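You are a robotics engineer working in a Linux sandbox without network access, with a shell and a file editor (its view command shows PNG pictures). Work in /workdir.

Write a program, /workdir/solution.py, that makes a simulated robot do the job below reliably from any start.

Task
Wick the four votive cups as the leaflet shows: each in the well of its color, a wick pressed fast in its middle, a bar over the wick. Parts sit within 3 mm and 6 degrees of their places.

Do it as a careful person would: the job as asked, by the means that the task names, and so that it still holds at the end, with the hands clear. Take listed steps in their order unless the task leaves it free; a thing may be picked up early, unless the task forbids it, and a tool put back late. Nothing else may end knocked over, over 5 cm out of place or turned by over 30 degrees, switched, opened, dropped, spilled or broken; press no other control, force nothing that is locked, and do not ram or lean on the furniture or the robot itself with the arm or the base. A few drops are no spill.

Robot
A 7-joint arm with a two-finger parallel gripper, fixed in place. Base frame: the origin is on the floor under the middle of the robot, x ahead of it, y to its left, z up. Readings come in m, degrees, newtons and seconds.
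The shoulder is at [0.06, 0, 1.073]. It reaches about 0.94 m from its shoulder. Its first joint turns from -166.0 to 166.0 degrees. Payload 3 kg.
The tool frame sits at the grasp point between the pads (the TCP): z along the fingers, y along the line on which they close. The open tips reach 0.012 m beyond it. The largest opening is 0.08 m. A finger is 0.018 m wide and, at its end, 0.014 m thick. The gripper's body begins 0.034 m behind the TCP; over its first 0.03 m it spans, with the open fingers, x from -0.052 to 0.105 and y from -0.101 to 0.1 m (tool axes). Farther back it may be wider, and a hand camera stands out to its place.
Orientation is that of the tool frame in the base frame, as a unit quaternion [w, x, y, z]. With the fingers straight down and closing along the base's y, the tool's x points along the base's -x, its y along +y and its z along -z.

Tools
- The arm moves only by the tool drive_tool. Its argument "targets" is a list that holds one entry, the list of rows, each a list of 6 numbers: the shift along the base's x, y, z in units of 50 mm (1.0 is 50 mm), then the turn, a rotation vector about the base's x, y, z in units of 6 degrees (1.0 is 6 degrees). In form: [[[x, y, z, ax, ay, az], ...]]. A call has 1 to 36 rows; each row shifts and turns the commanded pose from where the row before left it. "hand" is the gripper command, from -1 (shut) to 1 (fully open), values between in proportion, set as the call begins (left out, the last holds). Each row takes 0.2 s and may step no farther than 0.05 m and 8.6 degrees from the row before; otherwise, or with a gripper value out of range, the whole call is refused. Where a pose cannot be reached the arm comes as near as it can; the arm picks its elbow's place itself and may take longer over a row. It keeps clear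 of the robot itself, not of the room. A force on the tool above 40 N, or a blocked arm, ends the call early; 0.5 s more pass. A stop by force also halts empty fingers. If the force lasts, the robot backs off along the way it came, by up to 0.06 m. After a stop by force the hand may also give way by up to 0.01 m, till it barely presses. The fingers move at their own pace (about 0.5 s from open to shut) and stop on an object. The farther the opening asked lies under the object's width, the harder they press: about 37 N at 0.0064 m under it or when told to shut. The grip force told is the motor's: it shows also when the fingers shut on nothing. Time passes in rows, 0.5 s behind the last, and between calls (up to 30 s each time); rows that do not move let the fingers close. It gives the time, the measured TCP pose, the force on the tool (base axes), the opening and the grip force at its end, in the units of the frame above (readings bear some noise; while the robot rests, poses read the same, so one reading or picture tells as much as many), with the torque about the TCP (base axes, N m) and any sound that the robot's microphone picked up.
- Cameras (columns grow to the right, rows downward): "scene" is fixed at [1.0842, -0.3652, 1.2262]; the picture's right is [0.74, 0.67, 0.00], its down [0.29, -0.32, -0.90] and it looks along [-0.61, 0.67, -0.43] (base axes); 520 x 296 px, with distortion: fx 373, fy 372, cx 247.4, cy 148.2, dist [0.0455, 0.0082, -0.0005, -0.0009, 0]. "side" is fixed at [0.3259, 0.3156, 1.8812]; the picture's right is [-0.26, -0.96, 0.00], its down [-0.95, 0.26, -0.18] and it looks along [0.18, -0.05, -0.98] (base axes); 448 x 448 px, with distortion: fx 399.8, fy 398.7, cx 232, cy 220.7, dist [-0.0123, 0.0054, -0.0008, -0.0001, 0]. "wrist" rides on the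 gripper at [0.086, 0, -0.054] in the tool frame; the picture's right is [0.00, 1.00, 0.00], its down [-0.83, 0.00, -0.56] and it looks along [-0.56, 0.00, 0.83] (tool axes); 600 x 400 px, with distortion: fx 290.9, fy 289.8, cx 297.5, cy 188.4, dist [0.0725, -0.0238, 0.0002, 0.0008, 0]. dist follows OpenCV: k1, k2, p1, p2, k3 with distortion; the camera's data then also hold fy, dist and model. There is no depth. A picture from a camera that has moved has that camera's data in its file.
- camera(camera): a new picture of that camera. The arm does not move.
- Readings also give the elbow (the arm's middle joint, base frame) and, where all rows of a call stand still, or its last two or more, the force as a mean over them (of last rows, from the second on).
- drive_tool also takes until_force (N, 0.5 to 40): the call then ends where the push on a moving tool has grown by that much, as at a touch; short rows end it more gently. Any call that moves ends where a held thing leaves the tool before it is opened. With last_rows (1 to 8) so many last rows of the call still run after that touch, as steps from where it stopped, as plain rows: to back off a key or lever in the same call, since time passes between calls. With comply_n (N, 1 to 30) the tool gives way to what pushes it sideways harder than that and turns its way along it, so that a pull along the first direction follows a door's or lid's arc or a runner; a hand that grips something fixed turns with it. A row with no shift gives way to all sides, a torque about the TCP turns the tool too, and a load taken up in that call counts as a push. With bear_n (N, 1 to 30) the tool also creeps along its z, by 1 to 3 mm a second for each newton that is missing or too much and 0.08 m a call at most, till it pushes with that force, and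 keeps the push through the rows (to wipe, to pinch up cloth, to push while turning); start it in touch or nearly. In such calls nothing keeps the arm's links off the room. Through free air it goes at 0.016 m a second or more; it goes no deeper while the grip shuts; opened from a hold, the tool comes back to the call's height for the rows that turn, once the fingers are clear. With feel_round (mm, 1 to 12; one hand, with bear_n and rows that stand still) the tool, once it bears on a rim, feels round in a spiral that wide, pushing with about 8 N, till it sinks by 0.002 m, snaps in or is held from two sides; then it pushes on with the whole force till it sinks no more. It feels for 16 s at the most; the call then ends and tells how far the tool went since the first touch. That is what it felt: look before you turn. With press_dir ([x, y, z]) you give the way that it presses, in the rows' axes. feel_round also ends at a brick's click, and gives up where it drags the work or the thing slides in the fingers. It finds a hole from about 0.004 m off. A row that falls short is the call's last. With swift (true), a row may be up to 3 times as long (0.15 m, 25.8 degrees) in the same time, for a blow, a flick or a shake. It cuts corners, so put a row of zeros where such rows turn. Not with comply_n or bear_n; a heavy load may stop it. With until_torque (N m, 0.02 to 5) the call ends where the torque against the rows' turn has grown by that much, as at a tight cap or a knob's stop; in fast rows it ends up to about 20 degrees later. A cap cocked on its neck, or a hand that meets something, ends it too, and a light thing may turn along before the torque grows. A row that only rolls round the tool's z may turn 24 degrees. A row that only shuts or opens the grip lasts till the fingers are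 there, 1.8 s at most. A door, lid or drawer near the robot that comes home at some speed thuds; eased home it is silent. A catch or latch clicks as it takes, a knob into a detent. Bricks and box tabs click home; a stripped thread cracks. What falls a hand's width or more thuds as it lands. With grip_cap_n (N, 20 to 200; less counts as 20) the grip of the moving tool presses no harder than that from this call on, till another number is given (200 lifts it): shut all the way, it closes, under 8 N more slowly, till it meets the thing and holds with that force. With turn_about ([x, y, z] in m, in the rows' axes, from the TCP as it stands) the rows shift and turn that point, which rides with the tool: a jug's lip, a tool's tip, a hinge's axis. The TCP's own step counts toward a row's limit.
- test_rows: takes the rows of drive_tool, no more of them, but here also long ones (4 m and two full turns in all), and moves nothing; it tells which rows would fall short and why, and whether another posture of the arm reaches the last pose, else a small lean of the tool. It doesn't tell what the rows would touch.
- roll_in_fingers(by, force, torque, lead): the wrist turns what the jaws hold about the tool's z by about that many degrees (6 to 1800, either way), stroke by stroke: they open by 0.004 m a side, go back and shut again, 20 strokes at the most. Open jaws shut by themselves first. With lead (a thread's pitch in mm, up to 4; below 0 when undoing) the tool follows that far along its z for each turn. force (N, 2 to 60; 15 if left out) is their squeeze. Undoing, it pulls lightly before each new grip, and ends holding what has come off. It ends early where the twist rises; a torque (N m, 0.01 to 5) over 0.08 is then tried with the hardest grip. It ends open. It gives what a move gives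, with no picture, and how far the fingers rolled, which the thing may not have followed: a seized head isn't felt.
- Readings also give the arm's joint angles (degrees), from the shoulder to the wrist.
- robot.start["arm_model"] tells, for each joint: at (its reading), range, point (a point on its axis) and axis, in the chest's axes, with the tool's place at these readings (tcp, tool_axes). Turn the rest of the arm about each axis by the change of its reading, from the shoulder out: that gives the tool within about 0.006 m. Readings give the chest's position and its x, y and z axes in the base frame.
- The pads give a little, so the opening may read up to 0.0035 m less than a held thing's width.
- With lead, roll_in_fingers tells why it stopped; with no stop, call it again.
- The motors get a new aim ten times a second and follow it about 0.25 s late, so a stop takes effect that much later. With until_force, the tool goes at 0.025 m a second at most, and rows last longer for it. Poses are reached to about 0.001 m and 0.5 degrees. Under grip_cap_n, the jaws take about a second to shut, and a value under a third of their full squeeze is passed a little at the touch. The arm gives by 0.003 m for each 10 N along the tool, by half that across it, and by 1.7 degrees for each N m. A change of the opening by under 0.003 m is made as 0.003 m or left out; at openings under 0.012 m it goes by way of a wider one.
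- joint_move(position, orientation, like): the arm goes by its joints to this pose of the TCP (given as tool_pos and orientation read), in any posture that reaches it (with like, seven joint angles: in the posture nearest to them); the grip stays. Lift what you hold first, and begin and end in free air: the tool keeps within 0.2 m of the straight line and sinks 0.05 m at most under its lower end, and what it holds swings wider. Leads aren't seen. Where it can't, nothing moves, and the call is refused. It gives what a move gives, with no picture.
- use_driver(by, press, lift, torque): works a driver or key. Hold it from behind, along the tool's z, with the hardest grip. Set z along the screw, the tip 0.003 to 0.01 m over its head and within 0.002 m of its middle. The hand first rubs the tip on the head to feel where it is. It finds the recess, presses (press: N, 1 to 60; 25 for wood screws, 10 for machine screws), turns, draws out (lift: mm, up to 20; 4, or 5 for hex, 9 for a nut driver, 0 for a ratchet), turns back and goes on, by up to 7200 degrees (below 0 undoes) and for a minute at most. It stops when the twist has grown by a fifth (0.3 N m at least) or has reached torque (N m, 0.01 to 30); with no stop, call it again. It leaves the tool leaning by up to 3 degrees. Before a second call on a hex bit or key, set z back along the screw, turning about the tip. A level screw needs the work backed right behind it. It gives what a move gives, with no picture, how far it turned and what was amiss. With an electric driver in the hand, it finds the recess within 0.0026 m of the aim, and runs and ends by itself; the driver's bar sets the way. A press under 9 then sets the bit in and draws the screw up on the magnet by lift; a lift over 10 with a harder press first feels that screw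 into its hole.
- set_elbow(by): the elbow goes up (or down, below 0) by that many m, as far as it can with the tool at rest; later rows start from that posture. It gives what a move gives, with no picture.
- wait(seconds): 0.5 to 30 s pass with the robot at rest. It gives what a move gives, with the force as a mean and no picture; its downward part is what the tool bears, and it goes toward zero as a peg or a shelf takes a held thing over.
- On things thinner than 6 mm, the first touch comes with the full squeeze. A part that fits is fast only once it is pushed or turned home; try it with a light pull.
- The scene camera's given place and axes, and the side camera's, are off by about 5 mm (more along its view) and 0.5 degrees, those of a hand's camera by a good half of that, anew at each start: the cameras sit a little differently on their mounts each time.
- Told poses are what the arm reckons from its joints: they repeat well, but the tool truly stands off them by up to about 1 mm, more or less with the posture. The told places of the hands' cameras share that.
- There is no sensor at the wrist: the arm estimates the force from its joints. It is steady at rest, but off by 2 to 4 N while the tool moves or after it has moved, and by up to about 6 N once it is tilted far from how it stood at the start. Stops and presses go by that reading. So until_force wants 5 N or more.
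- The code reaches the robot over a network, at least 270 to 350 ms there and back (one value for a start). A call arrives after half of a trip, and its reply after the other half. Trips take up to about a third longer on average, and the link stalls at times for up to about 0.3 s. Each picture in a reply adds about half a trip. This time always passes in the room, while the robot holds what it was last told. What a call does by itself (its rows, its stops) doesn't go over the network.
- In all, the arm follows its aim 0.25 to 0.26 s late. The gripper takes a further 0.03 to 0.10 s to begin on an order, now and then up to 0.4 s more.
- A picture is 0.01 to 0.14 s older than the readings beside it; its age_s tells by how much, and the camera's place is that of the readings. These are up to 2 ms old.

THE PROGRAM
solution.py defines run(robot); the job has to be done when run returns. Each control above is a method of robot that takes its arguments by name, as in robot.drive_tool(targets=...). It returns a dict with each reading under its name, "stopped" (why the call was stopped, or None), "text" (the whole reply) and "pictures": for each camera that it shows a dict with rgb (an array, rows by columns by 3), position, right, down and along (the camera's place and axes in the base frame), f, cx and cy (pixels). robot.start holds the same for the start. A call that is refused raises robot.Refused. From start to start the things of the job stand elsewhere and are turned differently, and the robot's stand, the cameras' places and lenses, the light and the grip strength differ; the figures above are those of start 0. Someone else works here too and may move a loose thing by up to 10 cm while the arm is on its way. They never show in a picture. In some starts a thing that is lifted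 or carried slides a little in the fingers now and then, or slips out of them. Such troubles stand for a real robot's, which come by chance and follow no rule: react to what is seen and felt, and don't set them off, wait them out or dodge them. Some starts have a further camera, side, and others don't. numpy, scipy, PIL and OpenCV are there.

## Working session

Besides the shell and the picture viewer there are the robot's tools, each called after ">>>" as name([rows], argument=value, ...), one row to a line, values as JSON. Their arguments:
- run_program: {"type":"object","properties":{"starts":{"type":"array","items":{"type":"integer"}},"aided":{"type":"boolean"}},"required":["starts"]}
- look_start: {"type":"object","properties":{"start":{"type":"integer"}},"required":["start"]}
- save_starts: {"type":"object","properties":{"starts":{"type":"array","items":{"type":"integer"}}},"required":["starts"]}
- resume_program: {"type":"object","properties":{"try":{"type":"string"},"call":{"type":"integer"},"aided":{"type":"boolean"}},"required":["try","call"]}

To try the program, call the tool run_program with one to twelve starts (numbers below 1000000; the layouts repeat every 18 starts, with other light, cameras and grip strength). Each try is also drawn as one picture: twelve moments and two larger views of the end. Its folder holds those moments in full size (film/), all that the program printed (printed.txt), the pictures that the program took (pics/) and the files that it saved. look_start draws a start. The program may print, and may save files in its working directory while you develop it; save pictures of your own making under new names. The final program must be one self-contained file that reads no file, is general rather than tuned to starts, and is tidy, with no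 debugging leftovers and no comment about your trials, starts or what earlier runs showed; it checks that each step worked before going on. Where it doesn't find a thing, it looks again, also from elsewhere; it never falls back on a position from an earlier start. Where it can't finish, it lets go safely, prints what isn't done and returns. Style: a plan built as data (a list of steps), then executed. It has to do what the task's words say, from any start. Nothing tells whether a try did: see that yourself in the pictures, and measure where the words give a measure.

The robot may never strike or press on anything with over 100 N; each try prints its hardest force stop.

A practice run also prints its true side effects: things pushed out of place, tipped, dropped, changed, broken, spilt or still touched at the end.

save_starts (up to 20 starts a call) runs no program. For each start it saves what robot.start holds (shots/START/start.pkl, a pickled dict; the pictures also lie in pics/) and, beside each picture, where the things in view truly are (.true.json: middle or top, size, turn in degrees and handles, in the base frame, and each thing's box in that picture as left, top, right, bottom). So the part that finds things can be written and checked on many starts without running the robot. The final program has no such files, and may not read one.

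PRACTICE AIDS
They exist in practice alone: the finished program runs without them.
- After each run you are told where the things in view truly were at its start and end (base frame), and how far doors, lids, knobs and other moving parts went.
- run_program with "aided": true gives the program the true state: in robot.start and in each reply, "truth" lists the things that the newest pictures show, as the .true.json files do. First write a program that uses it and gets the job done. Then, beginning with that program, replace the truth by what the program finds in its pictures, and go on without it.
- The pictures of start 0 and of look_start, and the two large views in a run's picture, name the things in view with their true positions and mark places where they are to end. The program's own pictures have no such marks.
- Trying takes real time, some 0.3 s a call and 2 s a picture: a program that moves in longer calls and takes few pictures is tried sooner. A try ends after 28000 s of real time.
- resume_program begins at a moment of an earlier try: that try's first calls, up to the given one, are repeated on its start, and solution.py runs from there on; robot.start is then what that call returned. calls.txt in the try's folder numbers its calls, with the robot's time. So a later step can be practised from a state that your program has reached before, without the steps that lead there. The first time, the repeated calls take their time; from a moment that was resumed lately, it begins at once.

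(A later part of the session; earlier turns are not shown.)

```bash
cd /workdir && sed -n 1,330p src/a_vision.py
```

```text
"""Wick four votive cups: seat each cup in the well of its colour, press a wick fast in it, lay a bar over the wick.

All things are found in the wrist camera's pictures, by matching their outlines. Lengths are in m, angles in degrees.
A pose is [x, y, z, yaw, lean about x, lean about y] of a cup's rim, a wick's foot, a bar's top, the plate's top or the
leaflet's foot. A shape is a pair of arrays: points on an outline and the outline's direction at each of them.
"""
import contextlib
import copy
import functools
import itertools
from dataclasses import dataclass

import cv2
import numpy as np
from scipy.optimize import least_squares
from scipy.spatial import Delaunay
from scipy.spatial.transform import Rotation

# ---------------------------------------------------------------------------------------------------------- dimensions

COLOURS = ("white", "green", "blue", "red")
TABLE = 0.74
PLATE_LENGTH, PLATE_WIDTH, PLATE_TOP = 0.35, 0.11, TABLE + 0.02
SLOTS = (-0.129, -0.043, 0.043, 0.129)
WELL_ASIDE, WELL_RADIUS, WELL_FLOOR = 0.012, 0.0288, PLATE_TOP - 0.008
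LABEL_ASIDE, LABEL_LENGTH, LABEL_WIDTH = -0.0371, 0.0659, 0.0185
CUP_RADIUS, CUP_BORE, CUP_BASE, CUP_HEIGHT, CUP_FLOOR, CUP_FLANK = 0.028, 0.025, 0.026, 0.052, 0.006, 0.0485
WICK_HEIGHT, WICK_WIDTH, TAB_RADIUS = 0.075, 0.0024, 0.01
BAR_LENGTH, BAR_WIDTH, BAR_HEIGHT, BAR_BODY, HOLE_RADIUS = 0.074, 0.016, 0.014, 0.009, 0.002
PLUG_ROOT, PLUG_END, FUNNEL_RADIUS = 0.046, 0.043, 0.005
LEAFLET_WIDTH, LEAFLET_RISE = 0.42, np.array([0, 0.135, 0.265])
SEATED_RIM = WELL_FLOOR + CUP_HEIGHT
ON_TABLE = {"cup": TABLE + CUP_HEIGHT, "wick": TABLE, "bar": TABLE + BAR_HEIGHT}
IN_PLACE = {"cup": SEATED_RIM, "wick": WELL_FLOOR + CUP_FLOOR, "bar": SEATED_RIM + BAR_BODY}
MIDDLE = {"cup": -CUP_HEIGHT / 2, "wick": WICK_HEIGHT / 2, "bar": -BAR_HEIGHT / 2}
RESTING_LEANS = {"cup": (0, 90), "wick": (0, 97), "bar": (0, 90, 180)}
LEANS = {"cup": (0, 20, 35, 50, 70, 90), "wick": (0, 25, 38, 65, 75, 86, 97, 110), "bar": (0, 90, 180)}

SHOULDER = np.array([0.06, 0, 1.073])
CAMERA_PLACE = np.array([0.0862, 0, -0.0536])
CAMERA_AXES = np.array([[0, 1, 0], [-0.827, 0, -0.5622], [-0.5622, 0, 0.827]]).T
UP = np.array([0, 0, 1.0])


# ------------------------------------------------------------------------------------------------------------ geometry

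def unit(angle):
    return np.array([np.cos(np.radians(angle)), np.sin(np.radians(angle)), 0])


def bearing(vector):
    return float(np.degrees(np.arctan2(vector[1], vector[0])))


def apart(a, b):
    """Level distance between two places."""
    return float(np.hypot(a[0] - b[0], a[1] - b[1]))


def level(vector):
    return np.array([vector[0], vector[1], 0])


def wrap(angle, middle=0.0, period=360):
    return middle + (angle - middle + period / 2) % period - period / 2


def turn(vector):
    return Rotation.from_rotvec(vector, degrees=True).as_matrix()


def pose_at(place, z, yaw=0.0):
    return np.array([place[0], place[1], z, yaw, 0, 0])


def axes_of(pose):
    return Rotation.from_euler("ZYX", [pose[3], pose[5], pose[4]], degrees=True).as_matrix()


def carry(points, pose):
    return np.asarray(points) @ axes_of(pose).T + pose[:3]


def grid(xs, ys, zs):
    return np.stack(np.meshgrid(xs, ys, zs), -1).reshape(-1, 3)


def arc(radius, count, centre=(0, 0, 0), middle=0, half=180):
    angles = np.radians(middle + half * ((2 * np.arange(count) + 1) / count - 1))
    cos, sin = np.cos(angles), np.sin(angles)
    return np.stack([radius * np.c_[cos, sin, 0 * cos] + centre, np.c_[-sin, cos, 0 * cos]])


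def line(start, end, count):
    start, span = np.array(start, float), np.subtract(end, start)
    share = (np.arange(count)[:, None] + 0.5) / count
    return np.stack([start + share * span, span / np.linalg.norm(span) + 0 * share])


def join(*shapes):
    return np.concatenate(shapes, 1)


def polygon(corners, step):
    return join(*[line(a, b, round(np.linalg.norm(b - a) / step)) for a, b in zip(corners, np.roll(corners, -1, 0))])


def rectangle(length, width, step, centre=(0, 0, 0)):
    corners = np.array([(-1, -1, 0), (1, -1, 0), (1, 1, 0), (-1, 1, 0)])
    return polygon(corners * [length / 2, width / 2, 0] + centre, step)


def posed(shape, pose):
    return np.stack([carry(shape[0], pose), shape[1] @ axes_of(pose).T])


def shifted(shape, offsets):
    """The shape once for each offset."""
    return np.stack(np.broadcast_arrays(shape[0] + offsets[..., None, :], shape[1]))


PLATE_EDGES = join(rectangle(PLATE_LENGTH, PLATE_WIDTH, 0.005),
                   *[arc(WELL_RADIUS, 48, (u, WELL_ASIDE, 0)) for u in SLOTS],
                   *[rectangle(LABEL_LENGTH, LABEL_WIDTH, 0.004, (u, LABEL_ASIDE, 0)) for u in SLOTS])
RIM_EDGES = join(arc(CUP_RADIUS - 0.00015, 72), arc(CUP_BORE, 72))
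TAB_EDGE = arc(TAB_RADIUS - 0.0002, 32, (0, 0, 0.001))
ROD = line([0, 0, 0.016], [0, 0, WICK_HEIGHT - 0.002], 32)
ROD_END = line([0, 0, WICK_HEIGHT - 0.016], [0, 0, WICK_HEIGHT - 0.002], 12)
BAR_TOP = rectangle(BAR_LENGTH, BAR_WIDTH, 0.002)
BAR_PROFILE = np.array([(BAR_LENGTH / 2, BAR_WIDTH / 2, 0), (BAR_LENGTH / 2, BAR_WIDTH / 2, -BAR_BODY),
                        (PLUG_ROOT / 2, BAR_WIDTH / 2, -BAR_BODY), (PLUG_END / 2, BAR_WIDTH / 2, -BAR_HEIGHT)])
BAR_FACES = [join(BAR_TOP, arc(HOLE_RADIUS, 16)),
             polygon(np.r_[BAR_PROFILE, BAR_PROFILE[::-1] * [-1, 1, 1]], 0.002),
             join(rectangle(PLUG_END, BAR_WIDTH, 0.002, -BAR_HEIGHT * UP), arc(FUNNEL_RADIUS, 32, -BAR_HEIGHT * UP),
                  shifted(BAR_TOP[:, np.abs(BAR_TOP[0, :, 0]) > PLUG_ROOT / 2 + 0.003], -BAR_BODY * UP))]
LEAFLET_EDGES = join(line([-LEAFLET_WIDTH / 2, 0, 0], [LEAFLET_WIDTH / 2, 0, 0], 42),
                     *[line([x, 0, 0], [x, 0, 0] + LEAFLET_RISE / 2, 15) for x in (-LEAFLET_WIDTH / 2, LEAFLET_WIDTH / 2)])

SURFACES = {
    "cup": np.concatenate([arc(CUP_RADIUS, 24, (0, 0, z))[0] for z in np.linspace(-CUP_HEIGHT, 0, 4)]),
    "wick": np.r_[grid(0, 0, np.linspace(0, WICK_HEIGHT, 11)), TAB_EDGE[0, ::4]],
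    "bar": np.r_[grid(np.linspace(-0.5, 0.5, 13) * BAR_LENGTH, [-BAR_WIDTH / 2, BAR_WIDTH / 2], [-BAR_BODY, 0]),
                 grid([-PLUG_END / 2, PLUG_END / 2], [-BAR_WIDTH / 2, BAR_WIDTH / 2], -BAR_HEIGHT)],
    "plate": grid(np.linspace(-0.5, 0.5, 36) * PLATE_LENGTH, np.linspace(-0.5, 0.5, 7) * PLATE_WIDTH, 0),
    "leaflet": np.concatenate([grid(np.linspace(-0.5, 0.5, 29) * LEAFLET_WIDTH, 0, 0) + share * LEAFLET_RISE
                               for share in np.linspace(0, 1, 21)]),
}


def resting(kind, place, floor, yaw, lean, pitch=0.0):
    """The pose of a part that touches a level floor, with its middle over the place."""
    pose = np.array([0, 0, 0, yaw, lean, pitch], float)
    pose[:3] = level(place - carry(MIDDLE[kind] * UP, pose)) + (floor - carry(SURFACES[kind], pose)[:, 2].min()) * UP
    return pose


# ------------------------------------------------------------------------------------------------------------ pictures

def sample(image, pixels, border=cv2.BORDER_REPLICATE):
    """The image's values at an array of pixel places."""
    rows = np.ascontiguousarray(pixels, np.float32).reshape(-1, pixels.shape[-2], 2)
    values = cv2.remap(image, rows, None, cv2.INTER_LINEAR, borderMode=border)
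    return values.reshape(pixels.shape[:-1] + image.shape[2:])


def slopes(image):
    return cv2.Sobel(image, -1, 1, 0, scale=1 / 8), cv2.Sobel(image, -1, 0, 1, scale=1 / 8)


class View:
    """A wrist picture with its camera; mount is the camera's shift and turn from where it is told to sit."""

    def __init__(self, picture, mount, opening):
        left, _, right = np.linalg.svd(np.array([picture[key] for key in ("right", "down", "along")]).T)
        self.told_axes, self.told_place = left @ right, np.array(picture["position"], float)
        self.tool_axes = self.told_axes @ CAMERA_AXES.T
        self.tool = self.told_place - self.tool_axes @ CAMERA_PLACE
        self.focal = np.array([picture["f"], picture["fy"]])
        self.centre = np.array([picture["cx"], picture["cy"]])
        self.lens = np.array(picture["dist"], float)
        self.remount(mount)

        self.tone = cv2.GaussianBlur(np.asarray(picture["rgb"], np.float32) + 20, (0, 0), 0.7)
        self.log = np.log(self.tone)
        self.grain = 2.5 * float(np.sqrt(np.median(np.square(slopes(self.log)).sum((0, 3)))))
        self.wood = np.median(self.log[::4, ::4] - self.log[::4, ::4, 1:2], (0, 1))
        self.clear = np.ones(self.log.shape[:2], np.float32)
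        pad = grid([-0.011, 0.011], [-0.001, 0.016], [-0.008, 0.0115])
        shank = np.r_[grid([-0.011, 0.011], [0.007, 0.016], -0.006), grid([-0.014, 0.016], [0.008, 0.04], -0.05)]
        fingers = [(part + [0, opening / 2, 0]) * [1, side, 1] for part in (pad, shank) for side in (-1, 1)]
        self.clear = self.without(*[self.tool + part @ self.tool_axes.T for part in fingers]).clear

    def remount(self, mount):
        self.place = self.told_place + self.told_axes @ mount[:3]
        self.axes = self.told_axes @ turn(mount[3:])

    def unmasked(self):
        view = copy.copy(self)
        view.clear = np.ones_like(self.clear)
        return view

    def without(self, *bodies):
        """The same view with whatever these convex bodies cover left out."""
        view = copy.copy(self)
        view.clear = self.clear.copy()
        for body in bodies:
            body = body[(body - self.place) @ self.axes[:, 2] > 0.01]
            if len(body) > 2:
                hull = cv2.convexHull(self.project(body).round().astype(np.int32))
                cv2.fillConvexPoly(view.clear, hull, 0)
                cv2.polylines(view.clear, [hull], True, 0, 5)
        return view

    def project(self, points):
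        local = (points - self.place) @ self.axes
        depth = np.maximum(local[..., 2], 1e-3)
        x, y = np.clip(local[..., 0] / depth, -1.5, 1.5), np.clip(local[..., 1] / depth, -1.2, 1.2)
        k1, k2, p1, p2, k3 = self.lens
        r = x * x + y * y
        gain = 1 + r * (k1 + r * (k2 + r * k3))
        bent = [x * gain + 2 * p1 * x * y + p2 * (r + 2 * x * x), y * gain + p1 * (r + 2 * y * y) + 2 * p2 * x * y]
        return np.stack(bent, -1) * self.focal + self.centre

    def pixel(self, points):
        """The size of a pixel at these points."""
        return np.linalg.norm(points - self.place, axis=-1) / self.focal[0]

    def usable(self, pixels):
        return sample(self.clear, pixels, cv2.BORDER_CONSTANT) > 0.99

    def shows(self, points):
        return self.usable(self.project(np.atleast_2d(points)))

    def colours(self, points):
        return sample(self.log, self.project(np.atleast_2d(points)))

    def across(self, shape):
        """The shape's pixels, and the unit steps across it there."""
        pixels = self.project(shape[0])
        ahead = self.project(shape[0] + 1e-4 * shape[1]) - pixels
        return pixels, ahead[..., ::-1] * [1, -1] / (np.linalg.norm(ahead, axis=-1, keepdims=True) + 1e-12)

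    def edge_score(self, shape):
        """How much of the shape lies along edges of the picture, up to 1."""
        pixels, normal = self.across(shape)
        over, along = (np.square(sample(self.log, pixels + step) - sample(self.log, pixels - step)).sum(-1) / 2
                       for step in (0.7 * normal, 0.7 * normal[..., ::-1] * [1, -1]))
        return np.mean((over - along) / (over + along + self.grain ** 2) * self.usable(pixels), -1)

    def rod_score(self, shape):
        """How much of the shape lies along a thin stripe, up to 1."""
        pixels, normal = self.across(shape)
        step = (WICK_WIDTH / 2 / self.pixel(shape[0]) + 1.5)[..., None] * normal
        middle, left, right = (sample(self.log, pixels + side * step) for side in (0, -1, 1))
        power = np.maximum((left - middle) * (right - middle), 0).sum(-1)
        return np.mean(power / (power + self.grain ** 2) * self.usable(pixels), -1)

    def seek(self, shape, reach, width):
        """For each point the step across the shape to the nearest clear edge (or stripe that wide), and its weight."""
        pixels, normal = self.across(shape)
        steps = np.arange(-reach - 0.5, reach + 0.6, 0.5)
        ways = pixels[:, None] + steps[:, None] * normal[:, None]

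        def contrast(aside):
            near, far = (sample(self.tone, ways + ((aside + more) * normal)[:, None]) for more in (-0.6, 0.6))
            return np.linalg.norm(far - near, axis=-1)

        half = np.maximum(width / 2 / self.pixel(shape[0]), 0.9)[:, None]
        strength = np.sqrt(contrast(half) * contrast(-half)) if width else contrast(0)
        peak = (strength[:, 1:-1] >= strength[:, :-2]) & (strength[:, 1:-1] >= strength[:, 2:])
        best = np.argmax(peak * strength[:, 1:-1] * np.exp(-(steps[1:-1] / reach) ** 2), 1)
        each = np.arange(len(best))
        before, top, after = (strength[each, best + i] for i in range(3))
        found, usable = peak[each, best], self.usable(pixels)
        shift = steps[best + 1] + found * 0.25 * (before - after) / np.minimum(before - 2 * top + after, -1e-9)
        noise = 0.7 * self.grain * sample(self.tone, pixels).mean(-1)
        return pixels, normal, shift, found * usable * top ** 2 / (top ** 2 + noise ** 2), usable


class Overhead:
    """A view redrawn as from straight above, true to scale for things at the height z."""

    def __init__(self, view, z):
        height = view.place[2] - z
        self.pitch = height / view.focal[0]
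        spread = np.array(view.clear.shape[::-1]) / 2 / view.focal
        rays = grid([-spread[0], 0, spread[0]], [-spread[1], 0, spread[1]], 1) @ view.axes.T
        corners = view.place + height * np.clip(rays / np.maximum(-rays[:, 2:], 0.1), -1.5, 1.5)
        self.origin = np.array([*corners.min(0)[:2], z])
        xs, ys = (np.arange(self.origin[i], corners[:, i].max(), self.pitch) for i in (0, 1))
        pixels = view.project(np.stack(np.broadcast_arrays(xs, ys[:, None], z), -1))
        self.log, self.clear, self.grain = sample(view.log, pixels), view.usable(pixels), view.grain

    def place(self, column, row):
        return self.origin + self.pitch * np.array([column, row, 0])

    def index(self, place):
        return tuple(np.round((place - self.origin)[1::-1] / self.pitch).astype(int))

    def blur(self, image, size):
        return cv2.GaussianBlur(image, (0, 0), size / self.pitch)

    def match(self, shape):
        """The edge score of a level shape, for every place."""
        gx, gy = slopes(self.log)
        weight = self.clear / ((gx * gx + gy * gy).sum(-1) + self.grain ** 2)
        columns, rows = np.round(shape[0, :, :2] / self.pitch).astype(int).T
        half = max(np.abs(columns).max(), np.abs(rows).max())
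        double = 2 * np.arctan2(shape[1, :, 0], -shape[1, :, 1])
        score = 0
        for field, part in ((gx * gx - gy * gy, np.cos(double)), (2 * gx * gy, np.sin(double))):
            kernel = np.zeros((2 * half + 1, 2 * half + 1), np.float32)
            np.add.at(kernel, (rows + half, columns + half), part / len(part))
            score = score + cv2.filter2D(field.sum(-1) * weight, -1, kernel, borderType=cv2.BORDER_CONSTANT)
        return score

    def strips(self, tint, length, width):
        """For every place, how clearly a strip of this size outdoes both its sides in the tint, and its yaw."""
        image = self.blur(self.log @ np.float32(tint), max(width / 8, 0.3 * self.pitch))
        pixels = np.stack(np.meshgrid(*map(np.arange, image.shape[::-1])), -1)
        half, yaws, scores = int(length / 2 / self.pitch), np.arange(0, 180, 6), []
        for yaw in yaws:
            aside = (0.8 * width / self.pitch + 1) * unit(yaw + 90)[:2]
            rise = image - np.maximum(sample(image, pixels + aside), sample(image, pixels - aside))
            columns, rows = np.round(np.outer(unit(yaw)[:2], np.arange(-half, half + 1))).astype(int) + half
            kernel = np.zeros((2 * half + 1, 2 * half + 1), np.float32)
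            np.add.at(kernel, (rows, columns), 1 / len(rows))
            scores.append(cv2.filter2D(rise / (np.abs(rise) + 0.1) * self.clear, -1, kernel))
        return np.max(scores, 0), yaws[np.argmax(scores, 0)]
```

```bash
cd /workdir && sed -n 330,630p src/a_vision.py
```

```text
    def peaks(self, score, least, spacing, most):
        size = 2 * int(spacing / self.pitch) + 1
        tops = (score >= cv2.dilate(score, np.ones((size, size), np.uint8))) & (score > least) & self.clear
        found = sorted(zip(*np.nonzero(tops)), key=lambda at: -score[at])[:most]
        return [(self.place(column, row), float(score[row, column])) for row, column in found]


CLOSE_REACHES = (3, 2, 1.5, 1.5, 1.5)


def fit(model, guess, spread, reaches=CLOSE_REACHES):
    """Pull a model onto the pictures' edges; model(values) lists (view, shape, stripe width or 0).

    spread tells how far each value is likely to be off. Gives the values and the share of the outline that fits.
    """
    spread, change = np.array(spread, float), np.zeros(len(guess))
    identity = np.eye(len(guess))
    for reach in reaches:
        found = [view.seek(shape, reach, width) for view, shape, width in model(guess + change * spread)]
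        pixels, normal, shift, weight, usable = (np.concatenate(parts) for parts in zip(*found))
        rates = np.zeros((len(pixels), len(guess)))
        for i in np.nonzero(spread)[0]:
            moved = [view.project(shape[0]) for view, shape, _ in model(guess + (change + identity[i] / 1e3) * spread)]
            rates[:, i] = ((np.concatenate(moved) - pixels) * normal).sum(-1) * 1e3
        step = np.zeros(len(guess))
        for _ in range(6):
            trust = weight / (1 + ((shift - rates @ step) / (0.3 * reach)) ** 2) ** 2
            step = np.linalg.solve(rates.T @ (rates * trust[:, None]) + identity, rates.T @ (trust * shift) - change)
        change += step
    fitting = np.sum(weight * (np.abs(shift - rates @ step) < 0.8))
    return guess + change * spread, float(fitting / max(usable.sum(), 0.3 * len(usable)))


# ------------------------------------------------------------------------------------------------------ finding things

@dataclass(eq=False)
class Part:
    kind: str
    pose: np.ndarray
    score: float = 1.0
    colour: str = None
    seen_from: float = np.inf
    misses: int = 0
    doubtful: bool = False

    def surface(self):
        return carry(SURFACES[self.kind], self.pose)

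    @property
    def middle(self):
        return carry(MIDDLE.get(self.kind, 0) * UP, self.pose)

    @property
    def floor(self):
        return float(self.surface()[:, 2].min())

    @property
    def lean(self):
        return min(LEANS[self.kind], key=lambda lean: abs(lean - self.pose[4]))

    @property
    def pitched(self):
        return self.kind == "bar" and abs(self.pose[5]) > 7

    @property
    def standing(self):
        return not self.lean and not self.pitched and self.floor < TABLE + 0.005


def colour_name(log):
    red, green, blue = log
    if red - green > 0.45 and green - blue < 0.45:
        return "red"
    if green - red > 0.05 and green - blue > 0.2:
        return "green"
    if blue - red > 0.12:
        return "blue"
    if abs(red - green) < 0.25 and green - blue < 0.38:
        return "white"
    return None


def find_cups(view):
    overhead = Overhead(view, ON_TABLE["cup"])
    found = overhead.peaks(overhead.match(join(arc(CUP_RADIUS, 150), arc(CUP_BORE - 0.0003, 150))), 0.72, 0.02, 12)
    cups = [Part("cup", pose_at(place, place[2]), score,
                 colour_name(np.median(view.colours(arc(CUP_BORE - 0.003, 40, place)[0]), 0))) for place, score in found]
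    return [cup for cup in cups if cup.colour]


def find_wicks(view):
    """Wicks show as grey discs on the yellower wood, each with a rod rising from its middle."""
    overhead = Overhead(view, TABLE + 0.001)
    blueness = overhead.log[..., 2] - overhead.log[..., 0]
    nudges = 0.8 * overhead.pitch * grid(range(-2, 3), range(-2, 3), 0)
    wicks = []
    for place, _ in overhead.peaks(overhead.blur(blueness, 0.005) - overhead.blur(blueness, 0.014), 0.015, 0.012, 120):
        inner, outer = (view.colours(arc(radius, 24, place)[0]) for radius in (0.006, 0.015))
        steps = (inner - outer) @ [-1, 0, 1]
        step = np.median(steps)
        tab, ground = (np.median(ring - ring[:, 1:2], 0) for ring in (inner, outer))
        glare = np.median(outer[:, 1]) > np.log(255)
        on_wood = step > 0.09 and np.abs(ground - view.wood).max() < 0.12
        if not (glare or on_wood) or step > 0.4 or np.abs(tab - [0.04, 0, -0.06]).max() > 0.12:
            continue
        spots = level(place) + TABLE * UP + nudges
        disc, rod = view.edge_score(shifted(TAB_EDGE, spots)), view.rod_score(shifted(ROD, spots))
        best = np.argmax(disc + rod)
        even = np.mean(np.abs(steps - step) < 0.35 * step)
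        score = max(0.4 * disc[best] + 0.4 * even + 0.2 * rod[best], glare * (0.4 * disc[best] + 0.6 * rod[best]))
        if score > 0.6:
            wicks.append(Part("wick", pose_at(spots[best], TABLE), float(score)))
    return wicks


def find_bars(view):
    """Bars show as oblongs round a dark dot."""
    overhead = Overhead(view, ON_TABLE["bar"])
    red = overhead.log[..., 0]
    dots = (overhead.blur(red, 0.004) - overhead.blur(red, 0.001)) * (overhead.blur(red - overhead.log[..., 2], 0.005) > 0.08)
    yaws = np.arange(0, 180, 2.0)
    outlines = np.stack([posed(BAR_TOP[:, ::2], pose_at([0, 0], 0, yaw)) for yaw in yaws], 1)
    bars = []
    for place, _ in overhead.peaks(dots, 0.04, 0.006, 400):
        if np.percentile(view.colours(arc(0.0055, 12, place)[0])[:, 0], 20) - view.colours(place)[0, 0] > 0.06:
            scores = view.edge_score(shifted(outlines, place))
            if scores.max() > 0.68:
                bars.append(Part("bar", pose_at(place, place[2], yaws[scores.argmax()]), float(scores.max())))
    return bars


def find_plate(view):
    """The plate's likeliest pose, from pairs of coloured labels, and its score."""
    overhead = Overhead(view, PLATE_TOP)
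    red, green, blue = np.moveaxis(overhead.log, -1, 0)
    labels = []
    for vivid in (red - green > 0.35, np.minimum(green - red, green - blue) > 0.02, blue - red > 0.03):
        mask = cv2.morphologyEx((vivid & overhead.clear).astype(np.uint8), cv2.MORPH_CLOSE, np.ones((5, 5), np.uint8))
        for outline in cv2.findContours(mask, cv2.RETR_EXTERNAL, cv2.CHAIN_APPROX_SIMPLE)[0]:
            middle, size, _ = cv2.minAreaRect(outline)
            if np.all(np.abs(np.sort(size) * overhead.pitch - [LABEL_WIDTH, LABEL_LENGTH]) < [0.008, 0.012]):
                labels.append(overhead.place(*middle))
    poses = []
    for first in labels:
        for second in labels:
            gaps, yaw = apart(first, second) / (SLOTS[1] - SLOTS[0]), bearing(second - first)
            if round(gaps) in (1, 2, 3) and abs(gaps - round(gaps)) < 0.08:
                poses += [pose_at(first - u * unit(yaw) - LABEL_ASIDE * unit(yaw + 90), PLATE_TOP, yaw)
                          for u in SLOTS[:-round(gaps)]]
    scored = [(pose, float(view.edge_score(posed(PLATE_EDGES, pose)))) for pose in poses]
    return max(scored, key=lambda found: found[1], default=(None, 0.0))


def read_labels(views, plate):
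    """Which colour belongs to which slot of the plate."""
    slots = {}
    for u in SLOTS:
        patch = carry(grid(u + np.linspace(-0.03, 0.03, 21), LABEL_ASIDE + np.array([-0.007, 0.007]), 0), plate)
        names = [colour_name(np.median(view.colours(patch), 0)) for view in views if view.shows(patch).all()]
        slots[max(COLOURS, key=lambda name: names.count(name) * (1 if name == "white" else 3))] = u
    return slots


def find_leaflet(views, plate):
    """The leaflet's pose, from the long line behind the plate where the wood gives way to paper, and its score."""
    along, back = np.arange(-0.55, 0.55, 0.01), np.arange(0.04, 0.5, 0.004)
    blueness = [view.log[..., 2] - view.log[..., 0] for view in views]
    best = (None, 0.0)
    for yaw in bearing(plate - np.r_[SHOULDER, 0, 0, 0]) - 90 + np.arange(-45, 46, 1.5):
        behind = unit(yaw + 90)
        points = level(plate) + TABLE * UP + along[:, None] * unit(yaw) + back[:, None, None] * behind
        paler = seen = 0
        for view, blue in zip(views, blueness):
            near, far = view.project(points - 0.006 * behind), view.project(points + 0.006 * behind)
            usable = view.usable(near) & view.usable(far)
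            paler = paler + usable * np.clip((sample(blue, far) - sample(blue, near)) / 0.08, -1, 1)
            seen = seen + usable
        local = np.abs((points - plate[:3]) @ axes_of(plate))
        off_plate = (local[..., 0] > PLATE_LENGTH / 2 + 0.015) | (local[..., 1] > PLATE_WIDTH / 2 + 0.015)
        scores = (off_plate * paler / np.maximum(seen, 1)).astype(np.float32)
        scores = cv2.GaussianBlur(cv2.blur(scores, (41, 1), borderType=cv2.BORDER_CONSTANT), (3, 3), 0)
        if scores.max() > best[1]:
            best = pose_at(points.reshape(-1, 3)[scores.argmax()], TABLE, yaw), float(scores.max())
    return best


# ---------------------------------------------------------------------------------------------------- measuring things

def outline(kind, view, pose):
    """What a thing at this pose shows to the view, as terms for fit."""
    if kind == "wick":
        return [(view, posed(TAB_EDGE, pose), 0), (view, posed(ROD, pose), WICK_WIDTH)]
    if kind == "bar":
        return [(view, posed(BAR_FACES[round(pose[4] / 90)], pose), 0)]
    if kind in ("rim", "plate"):
        return [(view, posed(RIM_EDGES if kind == "rim" else PLATE_EDGES, pose), 0)]
    eye = (view.place - pose[:3]) @ axes_of(pose)
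    front, half = bearing(eye), np.degrees(np.arccos(min(CUP_RADIUS / np.hypot(eye[0], eye[1]), 0.99)))
    foot = arc(CUP_RADIUS, 32, -CUP_FLANK * UP, front, 0.8 * half)
    if kind == "held cup":
        sides = [arc(CUP_RADIUS - 0.0003, 12, middle=front + side * 82, half=22) for side in (-1, 1)]
        return [(view.unmasked(), posed(join(foot, arc(CUP_BORE, 48, middle=front, half=105), *sides), pose), 0)]
    flanks = [CUP_RADIUS * unit(front + side * half) for side in (-1, 1)]
    if pose[4] < 45:
        return [(view, posed(join(foot, RIM_EDGES, *[line(x - 0.046 * UP, x - 0.012 * UP, 12) for x in flanks]), pose), 0)]
    base = -CUP_HEIGHT * UP
    near_end = RIM_EDGES[:, ::3] if eye[2] > MIDDLE["cup"] else arc(CUP_BASE, 48, base)
    return [(view, posed(join(near_end, arc(CUP_RADIUS, 24, middle=front, half=half), arc(CUP_BASE, 24, base, front, half),
                              *[line(x - 0.046 * UP, x, 24) for x in flanks]), pose), 0)]


def measure(kind, views, guesses, spread, search=(0.004, 0.004, 0), reaches=CLOSE_REACHES):
    """A thing's exact pose near one of the guesses, and how well it fits; search spans the tool's level x, y and up."""
    def model(pose):
        return [term for view in views for term in outline(kind, view, pose)]

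    views, found = np.atleast_1d(views), []
    heading = bearing(views[0].tool_axes[:, 1]) - 90
    for guess in np.atleast_2d(guesses):
        step = 1.5 * views[0].pixel(guess[:3])
        offsets = grid(*[step * np.arange(-(span // step), span // step + 1) for span in search]) @ turn([0, 0, heading]).T
        scores = -np.linalg.norm(offsets, axis=1) * 5
        for view, shape, width in model(guess):
            scores += (view.rod_score if width else view.edge_score)(shifted(shape[:, ::2], offsets))
        found.append((scores.max(), guess + np.r_[offsets[scores.argmax()], 0, 0, 0]))
    likeliest = sorted(found, key=lambda pair: -pair[0])[:3]
    return max((fit(model, guess, spread, reaches) for _, guess in likeliest), key=lambda pair: pair[1])


def calibrate(views, plate):
    """The camera's mount and the plate's pose that make all views of the plate agree, and how well they do."""
    def model(values):
        for view in views:
            view.remount(values[:6])
        return [(view, posed(PLATE_EDGES, values[6:]), 0) for view in views]

    def misses(change):
        pixels = [view.project(shape[0]) for view, shape, _ in model(guess + change * spread)]
        return np.r_[np.concatenate([(now - mark)[view.usable(mark)][::8].ravel()
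                                     for view, now, mark in zip(views, pixels, marks)]), change]

    guess = np.r_[np.zeros(6), plate]
    spread = np.array([0.004] * 3 + [0.4] * 3 + [0.005, 0.005, 0, 1, 0, 0])
    alone = [measure("plate", view, plate, [0.005, 0.005, 0.005, 1, 0.5, 0.5], (0.022, 0.022, 0), (6, 4, 3, 2, 2))[0]
             for view, _, _ in model(guess)]
    marks = [view.project(carry(PLATE_EDGES[0], pose)) for view, pose in zip(views, alone)]
    rough = guess + least_squares(misses, np.zeros(12), loss="cauchy").x * spread
    values, quality = fit(model, rough, spread, (4, 3, 2, 1.5, 1.5, 1.5))
    return values[:6], values[6:], quality


def has_risen(rim, before, after):
    """Whether the cup with this rim is higher in the later view, by what its pixels match best."""
    radii = np.linspace(CUP_BORE - 0.001, CUP_RADIUS + 0.001, 6)
    points = np.concatenate([arc(radius, 90, rim[:3])[0] for radius in radii])
    points = points[before.shows(points) & after.shows(points)]
    shifts = grid(*[np.linspace(-0.002, 0.002, 9)] * 2, np.linspace(-0.001, 0.005, 13))
    misfit = np.abs(after.colours(points + shifts[:, None]) - before.colours(points)).mean((1, 2))
    return bool(misfit[shifts[:, 2] < 0.0007].min() > 1.15 * misfit[shifts[:, 2] > 0.0013].min())


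# ----------------------------------------------------------------------------------------------- things that have fallen

STRIPS = {"cup": (0.045, 2 * CUP_RADIUS), "wick": (WICK_HEIGHT - 0.005, WICK_WIDTH), "bar": (BAR_LENGTH, BAR_HEIGHT)}
STRIP_TWISTS = {"cup": range(0, 360, 15), "wick": (-2, 2, 178, 182), "bar": (-2, 2, 178, 182)}
TINTS = {"wick": (0, 0, 1), "bar": (2, 0, -1), "white": (-1, 0, 1.3), "green": (-1, 1, 0), "blue": (-1, 0, 1),
         "red": (1, -1, 0)}
FALLEN = [0.003, 0.003, 0.0005, 4, 0.3, 0]


def find_strips(view, kind, colour):
    """Where such parts may be lying, any way up: they show as strips of their own tint."""
    overhead = Overhead(view, TABLE + {"cup": CUP_RADIUS, "wick": 0.005, "bar": 0.012}[kind])
    scores, yaws = overhead.strips(TINTS[colour or kind], *STRIPS[kind])
    parts = []
    for place, clearness in overhead.peaks(scores, 0.25, 0.02, 20):
        shade = np.median(view.colours(arc(STRIPS[kind][1] / 4, 24, place)[0]), 0)
        if colour_name(shade) in ([colour] if colour else ["white", None]):
            yaw = yaws[overhead.index(place)] + 90 * (kind == "wick")
            parts.append(Part(kind, resting(kind, place, TABLE, yaw, RESTING_LEANS[kind][1]), clearness, colour))
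    return parts


def recognise(kind, views, sightings, floors):
    """How a part rests near one of these sightings, flat on one of the floors or propped up, and how well that fits."""
    pitches, found = (0, -17, 17) if kind == "bar" else (0,), []
    for lean in LEANS[kind]:
        twists = STRIP_TWISTS[kind] if lean or kind == "bar" else (0,)
        guesses = [resting(kind, seen.middle, floor, seen.pose[3] + twist, lean, pitch)
                   for seen, floor, twist, pitch in itertools.product(sightings, floors, twists, pitches)]
        pose, quality = measure(kind, views, guesses, [0.003, 0.003, 0.005, 4, 4, 5 * (kind == "bar")], (0.009, 0.009, 0))
        found.append(Part(kind, pose, quality + (0.12 if lean == 180 else 0)))  # an underside has faint edges
    best = max(found, key=lambda part: part.score)
    for lean, floor in itertools.product(RESTING_LEANS[kind], floors):
        flat = resting(kind, best.middle, floor, best.pose[3], lean)
        if np.abs(carry(SURFACES[kind], flat) - best.surface()).max() < 0.004:
            return measure(kind, views, flat, FALLEN if lean else np.multiply(FALLEN, [1, 1, 1, 1, 0, 0]))[0], best.score
    return best.pose, best.score
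```

```bash
cd /workdir && cat src/z_debug.py && cat dev/judge.py && cat dev/exp13.py
```

```text
# ---- dev logging
import functools as _ft, json as _json, time as _time, traceback as _tb
np.set_printoptions(precision=4,suppress=True,linewidth=200)
_f=open('out.txt','w'); _S={'t':0,'n':0,'truth':None,'d':0}; _L=[]; _A=[]
def _log(*a): _f.write('%6.1f #%d '%(_S['t'],_S['n'])+'  '*_S['d']+' '.join(map(str,a))+'\n'); _f.flush()
_print=print
def print(*a): _log('PRINT',*a); _print(*a)
def _s(x):
    if isinstance(x,Part): return f'<{x.kind} {x.colour or ""} {np.round(x.pose[:4],4)} l{x.pose[4]:.0f} p{x.pose[5]:.0f} s{x.score:.2f} m{x.misses}{"?"*x.doubtful}>'
    if isinstance(x,Grip): return f'<g {x.turned}{x.skew:+} t{x.tilt}{x.tipping:+} h{x.hold} w{x.width}>'
    if isinstance(x,np.ndarray): return str(np.round(x,4)) if x.size<10 else 'arr'
    if isinstance(x,(tuple,list)): return '('+','.join(map(_s,x))+')' if len(x)<8 else 'list'
    if isinstance(x,(float,np.floating)): return '%.4f'%x
    return str(x) if isinstance(x,(str,int,bool,np.bool_,type(None))) else ''
def _wrap(cls,name,enter=False):
    f=getattr(cls,name)
    @_ft.wraps(f)
    def g(self,*a,**k):
        if enter: _log('>',name,*map(_s,a))
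        _S['d']+=enter
        try: r=f(self,*a,**k)
        finally: _S['d']-=enter
        if not enter or r is not None: _log('<' if enter else '=',name,*(() if enter else map(_s,a)),'->',_s(r))
        return r
    setattr(cls,name,g)
for _n in('survey','seat_cup','fix_wick','lay_bar','search','find_plate_again','set_down','approach','check_seat','make_fast','line_up','wick_offset'): _wrap(Job,_n,True)
for _n in('pick_up','free_spot'): _wrap(Job,_n)
_wrap(Arm,'regroup'); _wrap(Arm,'feel_in')
for _st in PLAN: _st.action=getattr(Job,_st.action.__name__)
def _near(kind,p):
    ts=[t for t in _S['truth'] or [] if kind.split()[-1].replace('rim','cup') in t['name']]
    if not ts: return ''
    t=min(ts,key=lambda t:apart(t['centre'],p)); z=t['foot_top_z'][kind!='wick']
    return 'err %s tilt %s'%(np.round((p[:3]-[*t['centre'][:2],z])*1000,1),t['tilt'])
_measure=measure
def measure(kind,view,guess,spread,*a):
    p,q=_measure(kind,view,guess,spread,*a); guess=np.atleast_2d(guess)[0]; view=np.atleast_1d(view)[0]
    if not _S.get('quiet'): _log('m',kind,'q%.2f'%q,'d',np.round((p-guess)*[1e3,1e3,1e3,1,1,1],1),'tool',np.round((p[:3]-view.tool)@view.tool_axes*1000,1) if apart(p,view.tool)<0.05 else '',_near(kind,p))
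    return p,q
_cal=calibrate
def calibrate(v,p):
    r=_cal(v,p); _log('calibrate',len(v),_s(r)); _json.dump(r[0].tolist(),open('mount.json','w')); return r
_ts=Job.take_stock
def _take(self,view):
    b=set(map(id,self.loose)); old=list(self.loose); _ts(self,view)
    new=[p for p in self.loose if id(p) not in b]; gone=[p for p in old if p not in self.loose]
    if new or gone: _log('stock +',*map(_s,new),'-',*map(_s,gone))
Job.take_stock=_take
_ex=Job.examine; _rec=recognise
def recognise(kind,views,*a):
    _S['quiet']=1; t=_time.process_time(); p,q=_rec(kind,views,*a); _S['quiet']=0; m=Part(kind,p).middle
    ts=[t for t in _S['truth'] or [] if kind in t['name']]; tr=min(ts,key=lambda t:apart(t['centre'],m)) if ts else None
    _log('recognise',_s(Part(kind,p,q)),'mid',_s(m),'truth',tr and (tr['centre'],tr['tilt']),'cpu %.1f'%(_time.process_time()-t)); return p,q
def _examine(self,part):
    _log('examine',_s(part)); _ex(self,part)
Job.examine=_examine
class _Late(BaseException): pass
_CAP=[1700]
class _R:
    def __init__(s,r): s.r=r; s.start=r.start; s.Refused=r.Refused; s.last=r.start
    def __getattr__(s,n):
        def f(**k):
            if _S['t']>_CAP[0]: raise _Late()
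            l=getattr(s.r,n)(**k); _S['n']+=1; _S['t']=l.get('time_s',_S['t'])
            if 'truth' in l and n=='camera': _S['truth']=l['truth']
            if n=='camera': _L.append(dict(tag='x',n=_S['n'],truth=l.get('truth'),**{q:s.last[q] for q in('time_s','tool_pos','orientation','opening','joint angles')})); _json.dump(_L,open('log.json','w'))
            elif 'tool_pos' in l: s.last=l
            if n=='drive_tool':
                _S['aim']=_S.get('aim',np.array(s.start['tool_pos']))+0.05*np.sum(k['targets'][0],0)[:3]; e=np.array(l['tool_pos'])-_S['aim']
                _A.append([_S['n'],*np.round(e*1000,1),*np.round(50*np.sum(k['targets'][0],0)[:3],1),len(k['targets'][0]),int(bool(l['stopped']) or 'short' in l['text']),l['force'][2]])
            if l.get('stopped') or n=='joint_move' or 'short' in l.get('text',''): _S['aim']=np.array(l['tool_pos'])
            odd=[x for x in l.get('text','').split('\n') if any(w in x for w in('heard','short','left','leav'))]
            if l.get('stopped') or odd: _log('STOP',l.get('stopped'),odd,l.get('tool_pos'),l.get('force'),l.get('opening'),l.get('joint angles'))
            return l
        return f
_run=run
def run(robot):
    try: _run(_R(robot))
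    except _Late: print('TIME CAP')
    except Exception: _log(_tb.format_exc()); _print(_tb.format_exc()[-600:])
    _log('end'); _json.dump(np.array(_A).tolist(),open('aim.json','w'))


# ---- after the job: log the true end state, then tip every cup to see whether its wick is fast
import random
_rnd=random.Random(); _V={}
def _tn(name,p):
    ts=sorted((t for t in _S['truth'] if name in t['name']),key=lambda t:apart(t['centre'],p)); return ts[0] if ts else None
_cr=Arm.creep
def _creep(self,n):
    if n>PULL_HEIGHT and _V.get('quick'): p=self.push; self.drive([(n*0.001*UP,np.zeros(3))],rest=2); r=self.push-p
    else: r=_cr(self,n)
    _V.setdefault('F',[]).append(round(r,1)); return r
Arm.creep=_creep
_pp=Job.press_and_pull
def _pp2(self,c,depth,v):
    _V.update(quick=VARY and _rnd.random()<0.4,F=[]); w0=_tn('wick',self.arm.place); r=_pp(self,c,depth,v); cu=_tn(c,self.arm.place); w=_tn('wick',self.arm.place)
    _log('PULL',_json.dumps(dict(c=c,depth=depth,seen=r,z=cu['foot_top_z'][0],wz=w['foot_top_z'][0],tilt=w0['tilt'],hand=np.round(self.arm.axes[2,:2]*57.3,2).tolist(),op=self.arm.opening,**_V))); return r
Job.press_and_pull=_pp2; VARY=True
_ci=Job.close_in
def _ci2(self,m,t):
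    r=_ci(self,m,t); _log('miss',np.round(m@self.arm.axes*1000,2)[:2],r); return r
Job.close_in=_ci2
_lg=Job.let_go
def _lg2(self,c):
    if self.held.kind=='bar': self.look(); _log('BAR SEATED',c,self.arm.reading['force'])
    _lg(self,c)
Job.let_go=_lg2
def tip(j,a,c):
    j.hover(c,0.885); w=level(j.well(c)); wk=_tn('wick',w); b=_tn('bar',w); cu=_tn('cup',w); end=[cu['name'],cu['centre'],cu['tilt'],wk['centre'],wk['tilt'],b['centre'],b['tilt']]
    a.shift(w+0.85*UP-a.place,0.02,opening=0.072); a.shift(w+0.805*UP-a.place,0.01); a.grip(0); a.shift(0.02*UP,0.005); a.rise(0.95); j.placed[c].clear()
    az=azimuth(j.plate.pose)-75; s=stance_at(around(0.45,az,1.05),az+90); a.follow(j.route(s)+sweep(s,stance_at(s,az+90,-108))); j.look()
    cu=_tn(c,a.place); wk=_tn('wick',a.place); held=a.opening>0.04
    ok=bool(cu and wk and abs(cu['tilt']-wk['tilt'])<2 and abs(np.linalg.norm(np.subtract(cu['centre'],wk['centre']))-0.0175)<0.002)
    r=[c,ok,held,cu and [cu['tilt'],cu['centre']],wk and [wk['tilt'],wk['centre']],end]; a.follow(sweep(a.stance,s),0.08); return r
_J=[]; _ji=Job.__init__
def _init(self,r): _ji(self,r); _J.append(self)
Job.__init__=_init
_job=_run
def _run(robot):
    _job(robot); j=_J[0]; out=open('trials.txt','w'); _log('JOB END')
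    for c in COLOURS:
        if len(j.placed[c])==3:
            try: out.write(_json.dumps(tip(j,j.arm,c))+'\n'); out.flush()
            except Setback as e: print('judge',e); j.break_off()


# ---- bench: which stage of bar laying breaks the bond (needs dev/judge.py before it)
VARY=False; Z3=np.zeros(3)
def tipping(j,a,c,tilt=46):
    j.hover(c,0.885); w=level(j.measure_rim(c,j.look()))
    a.shift(w+0.85*UP-a.place,0.02,opening=0.072); a.shift(w+0.803*UP-a.place,0.01); a.grip(0)
    s0=a.stance; s1=raised(s0,0.93); x=a.axes[:,0]
    a.follow(sweep(s0,raised(s0,0.82),0.006)+sweep(raised(s0,0.82),s1,0.03)); a.drive([(Z3,tilt*x/8)]*8,rest=3); j.look()
    cu=_tn(c,a.place); wk=_tn('wick',a.place); ok=abs(cu['tilt']-wk['tilt'])<3
    if a.opening<0.04: raise Setback('lost')
    a.drive([(Z3,-tilt*x/8)]*8); a.follow([s1]+sweep(s1,raised(s0,0.818),0.02)); a.shift(level(s0[:3]-a.place)); a.ease((s0[2]-0.001-a.place[2])*UP)
    if a.place[2]>s0[2]+0.003: a.feel_in(10,4)
    a.grip(0.066); j.stand_clear(); a.rise(0.885)
    return bool(ok),cu['tilt'],wk['tilt']
def dip(j,a,c,above,dx):
    j.hover(c,0.885); offset=j.wick_offset(c); a.shift(j.station(c,0.872)[:3]-a.place,0.02,rest=0); a.shift(-0.011*UP,0.006); j.check_hold(); M=[]
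    def miss_in(view,bar): M.append(j.measure_rim(c,view)[:3]+offset-carry([0,0,-0.005],bar)); return M[-1]+dx*level(a.axes[:,0])
    bar=j.line_up(miss_in); p0=a.place; A=a.axes; seated=a.place[2]+IN_PLACE['bar']-bar[2]
    a.ease((seated+above-a.place[2])*UP); j.look(); p1=a.place; n=_S['n']; b=_tn('bar',p1); w=_tn('wick',p1)
    a.shift((p0[2]-a.place[2])*UP,0.003); p2=a.place; a.rise(0.885); r=lambda v:np.round(v@A*1000,2).tolist()
    return dict(miss=r(M[-1]),drift=r(p1-p0),back=r(p2-p0),off=r(offset),held=r(bar[:3]-p0),true=r(np.subtract(b['centre'],w['centre'])),n=n)
_plan=list(PLAN); _CAP[0]=1900
def _run(robot):
    PLAN[:]=_plan[:9]; _job(robot); j=_J[0]; a=j.arm; out=open('trials.txt','w'); _log('JOB END'); cs=[c for c in COLOURS if c in j.pressed]; state={c:True for c in cs}; fresh={c:True for c in cs}
    for batch in range(3):
        for c in cs:
            if not state[c]:
                try: state[c]=fresh[c]=any(j.make_fast(c) for _ in range(2))
                except Setback as e: print(e); j.break_off()
        todo={c:m for c,m in zip(cs,_rnd.sample(['none','through','seat',_rnd.choice(['none','through','seat'])],4)) if state[c]}; info={}
        try:
            j.fetch('bar')
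            for c,m in todo.items():
                if m!='none': dx=_rnd.choice([0,0,0.0005,-0.0005]); info[c]=dict(dip(j,a,c,0.008 if m=='through' else 0.001,dx),dx=dx)
            j.set_down()
        except Setback as e: print(e); j.break_off(); return
        for c,m in todo.items():
            try: r=tipping(j,a,c)
            except Setback as e: print(e); j.break_off(); return
            out.write(_json.dumps(dict(c=c,m=m,ok=r[0],T=r[1:],fresh=fresh[c],**info.get(c,{})))+'\n'); out.flush(); state[c]=r[0]; fresh[c]=False
```

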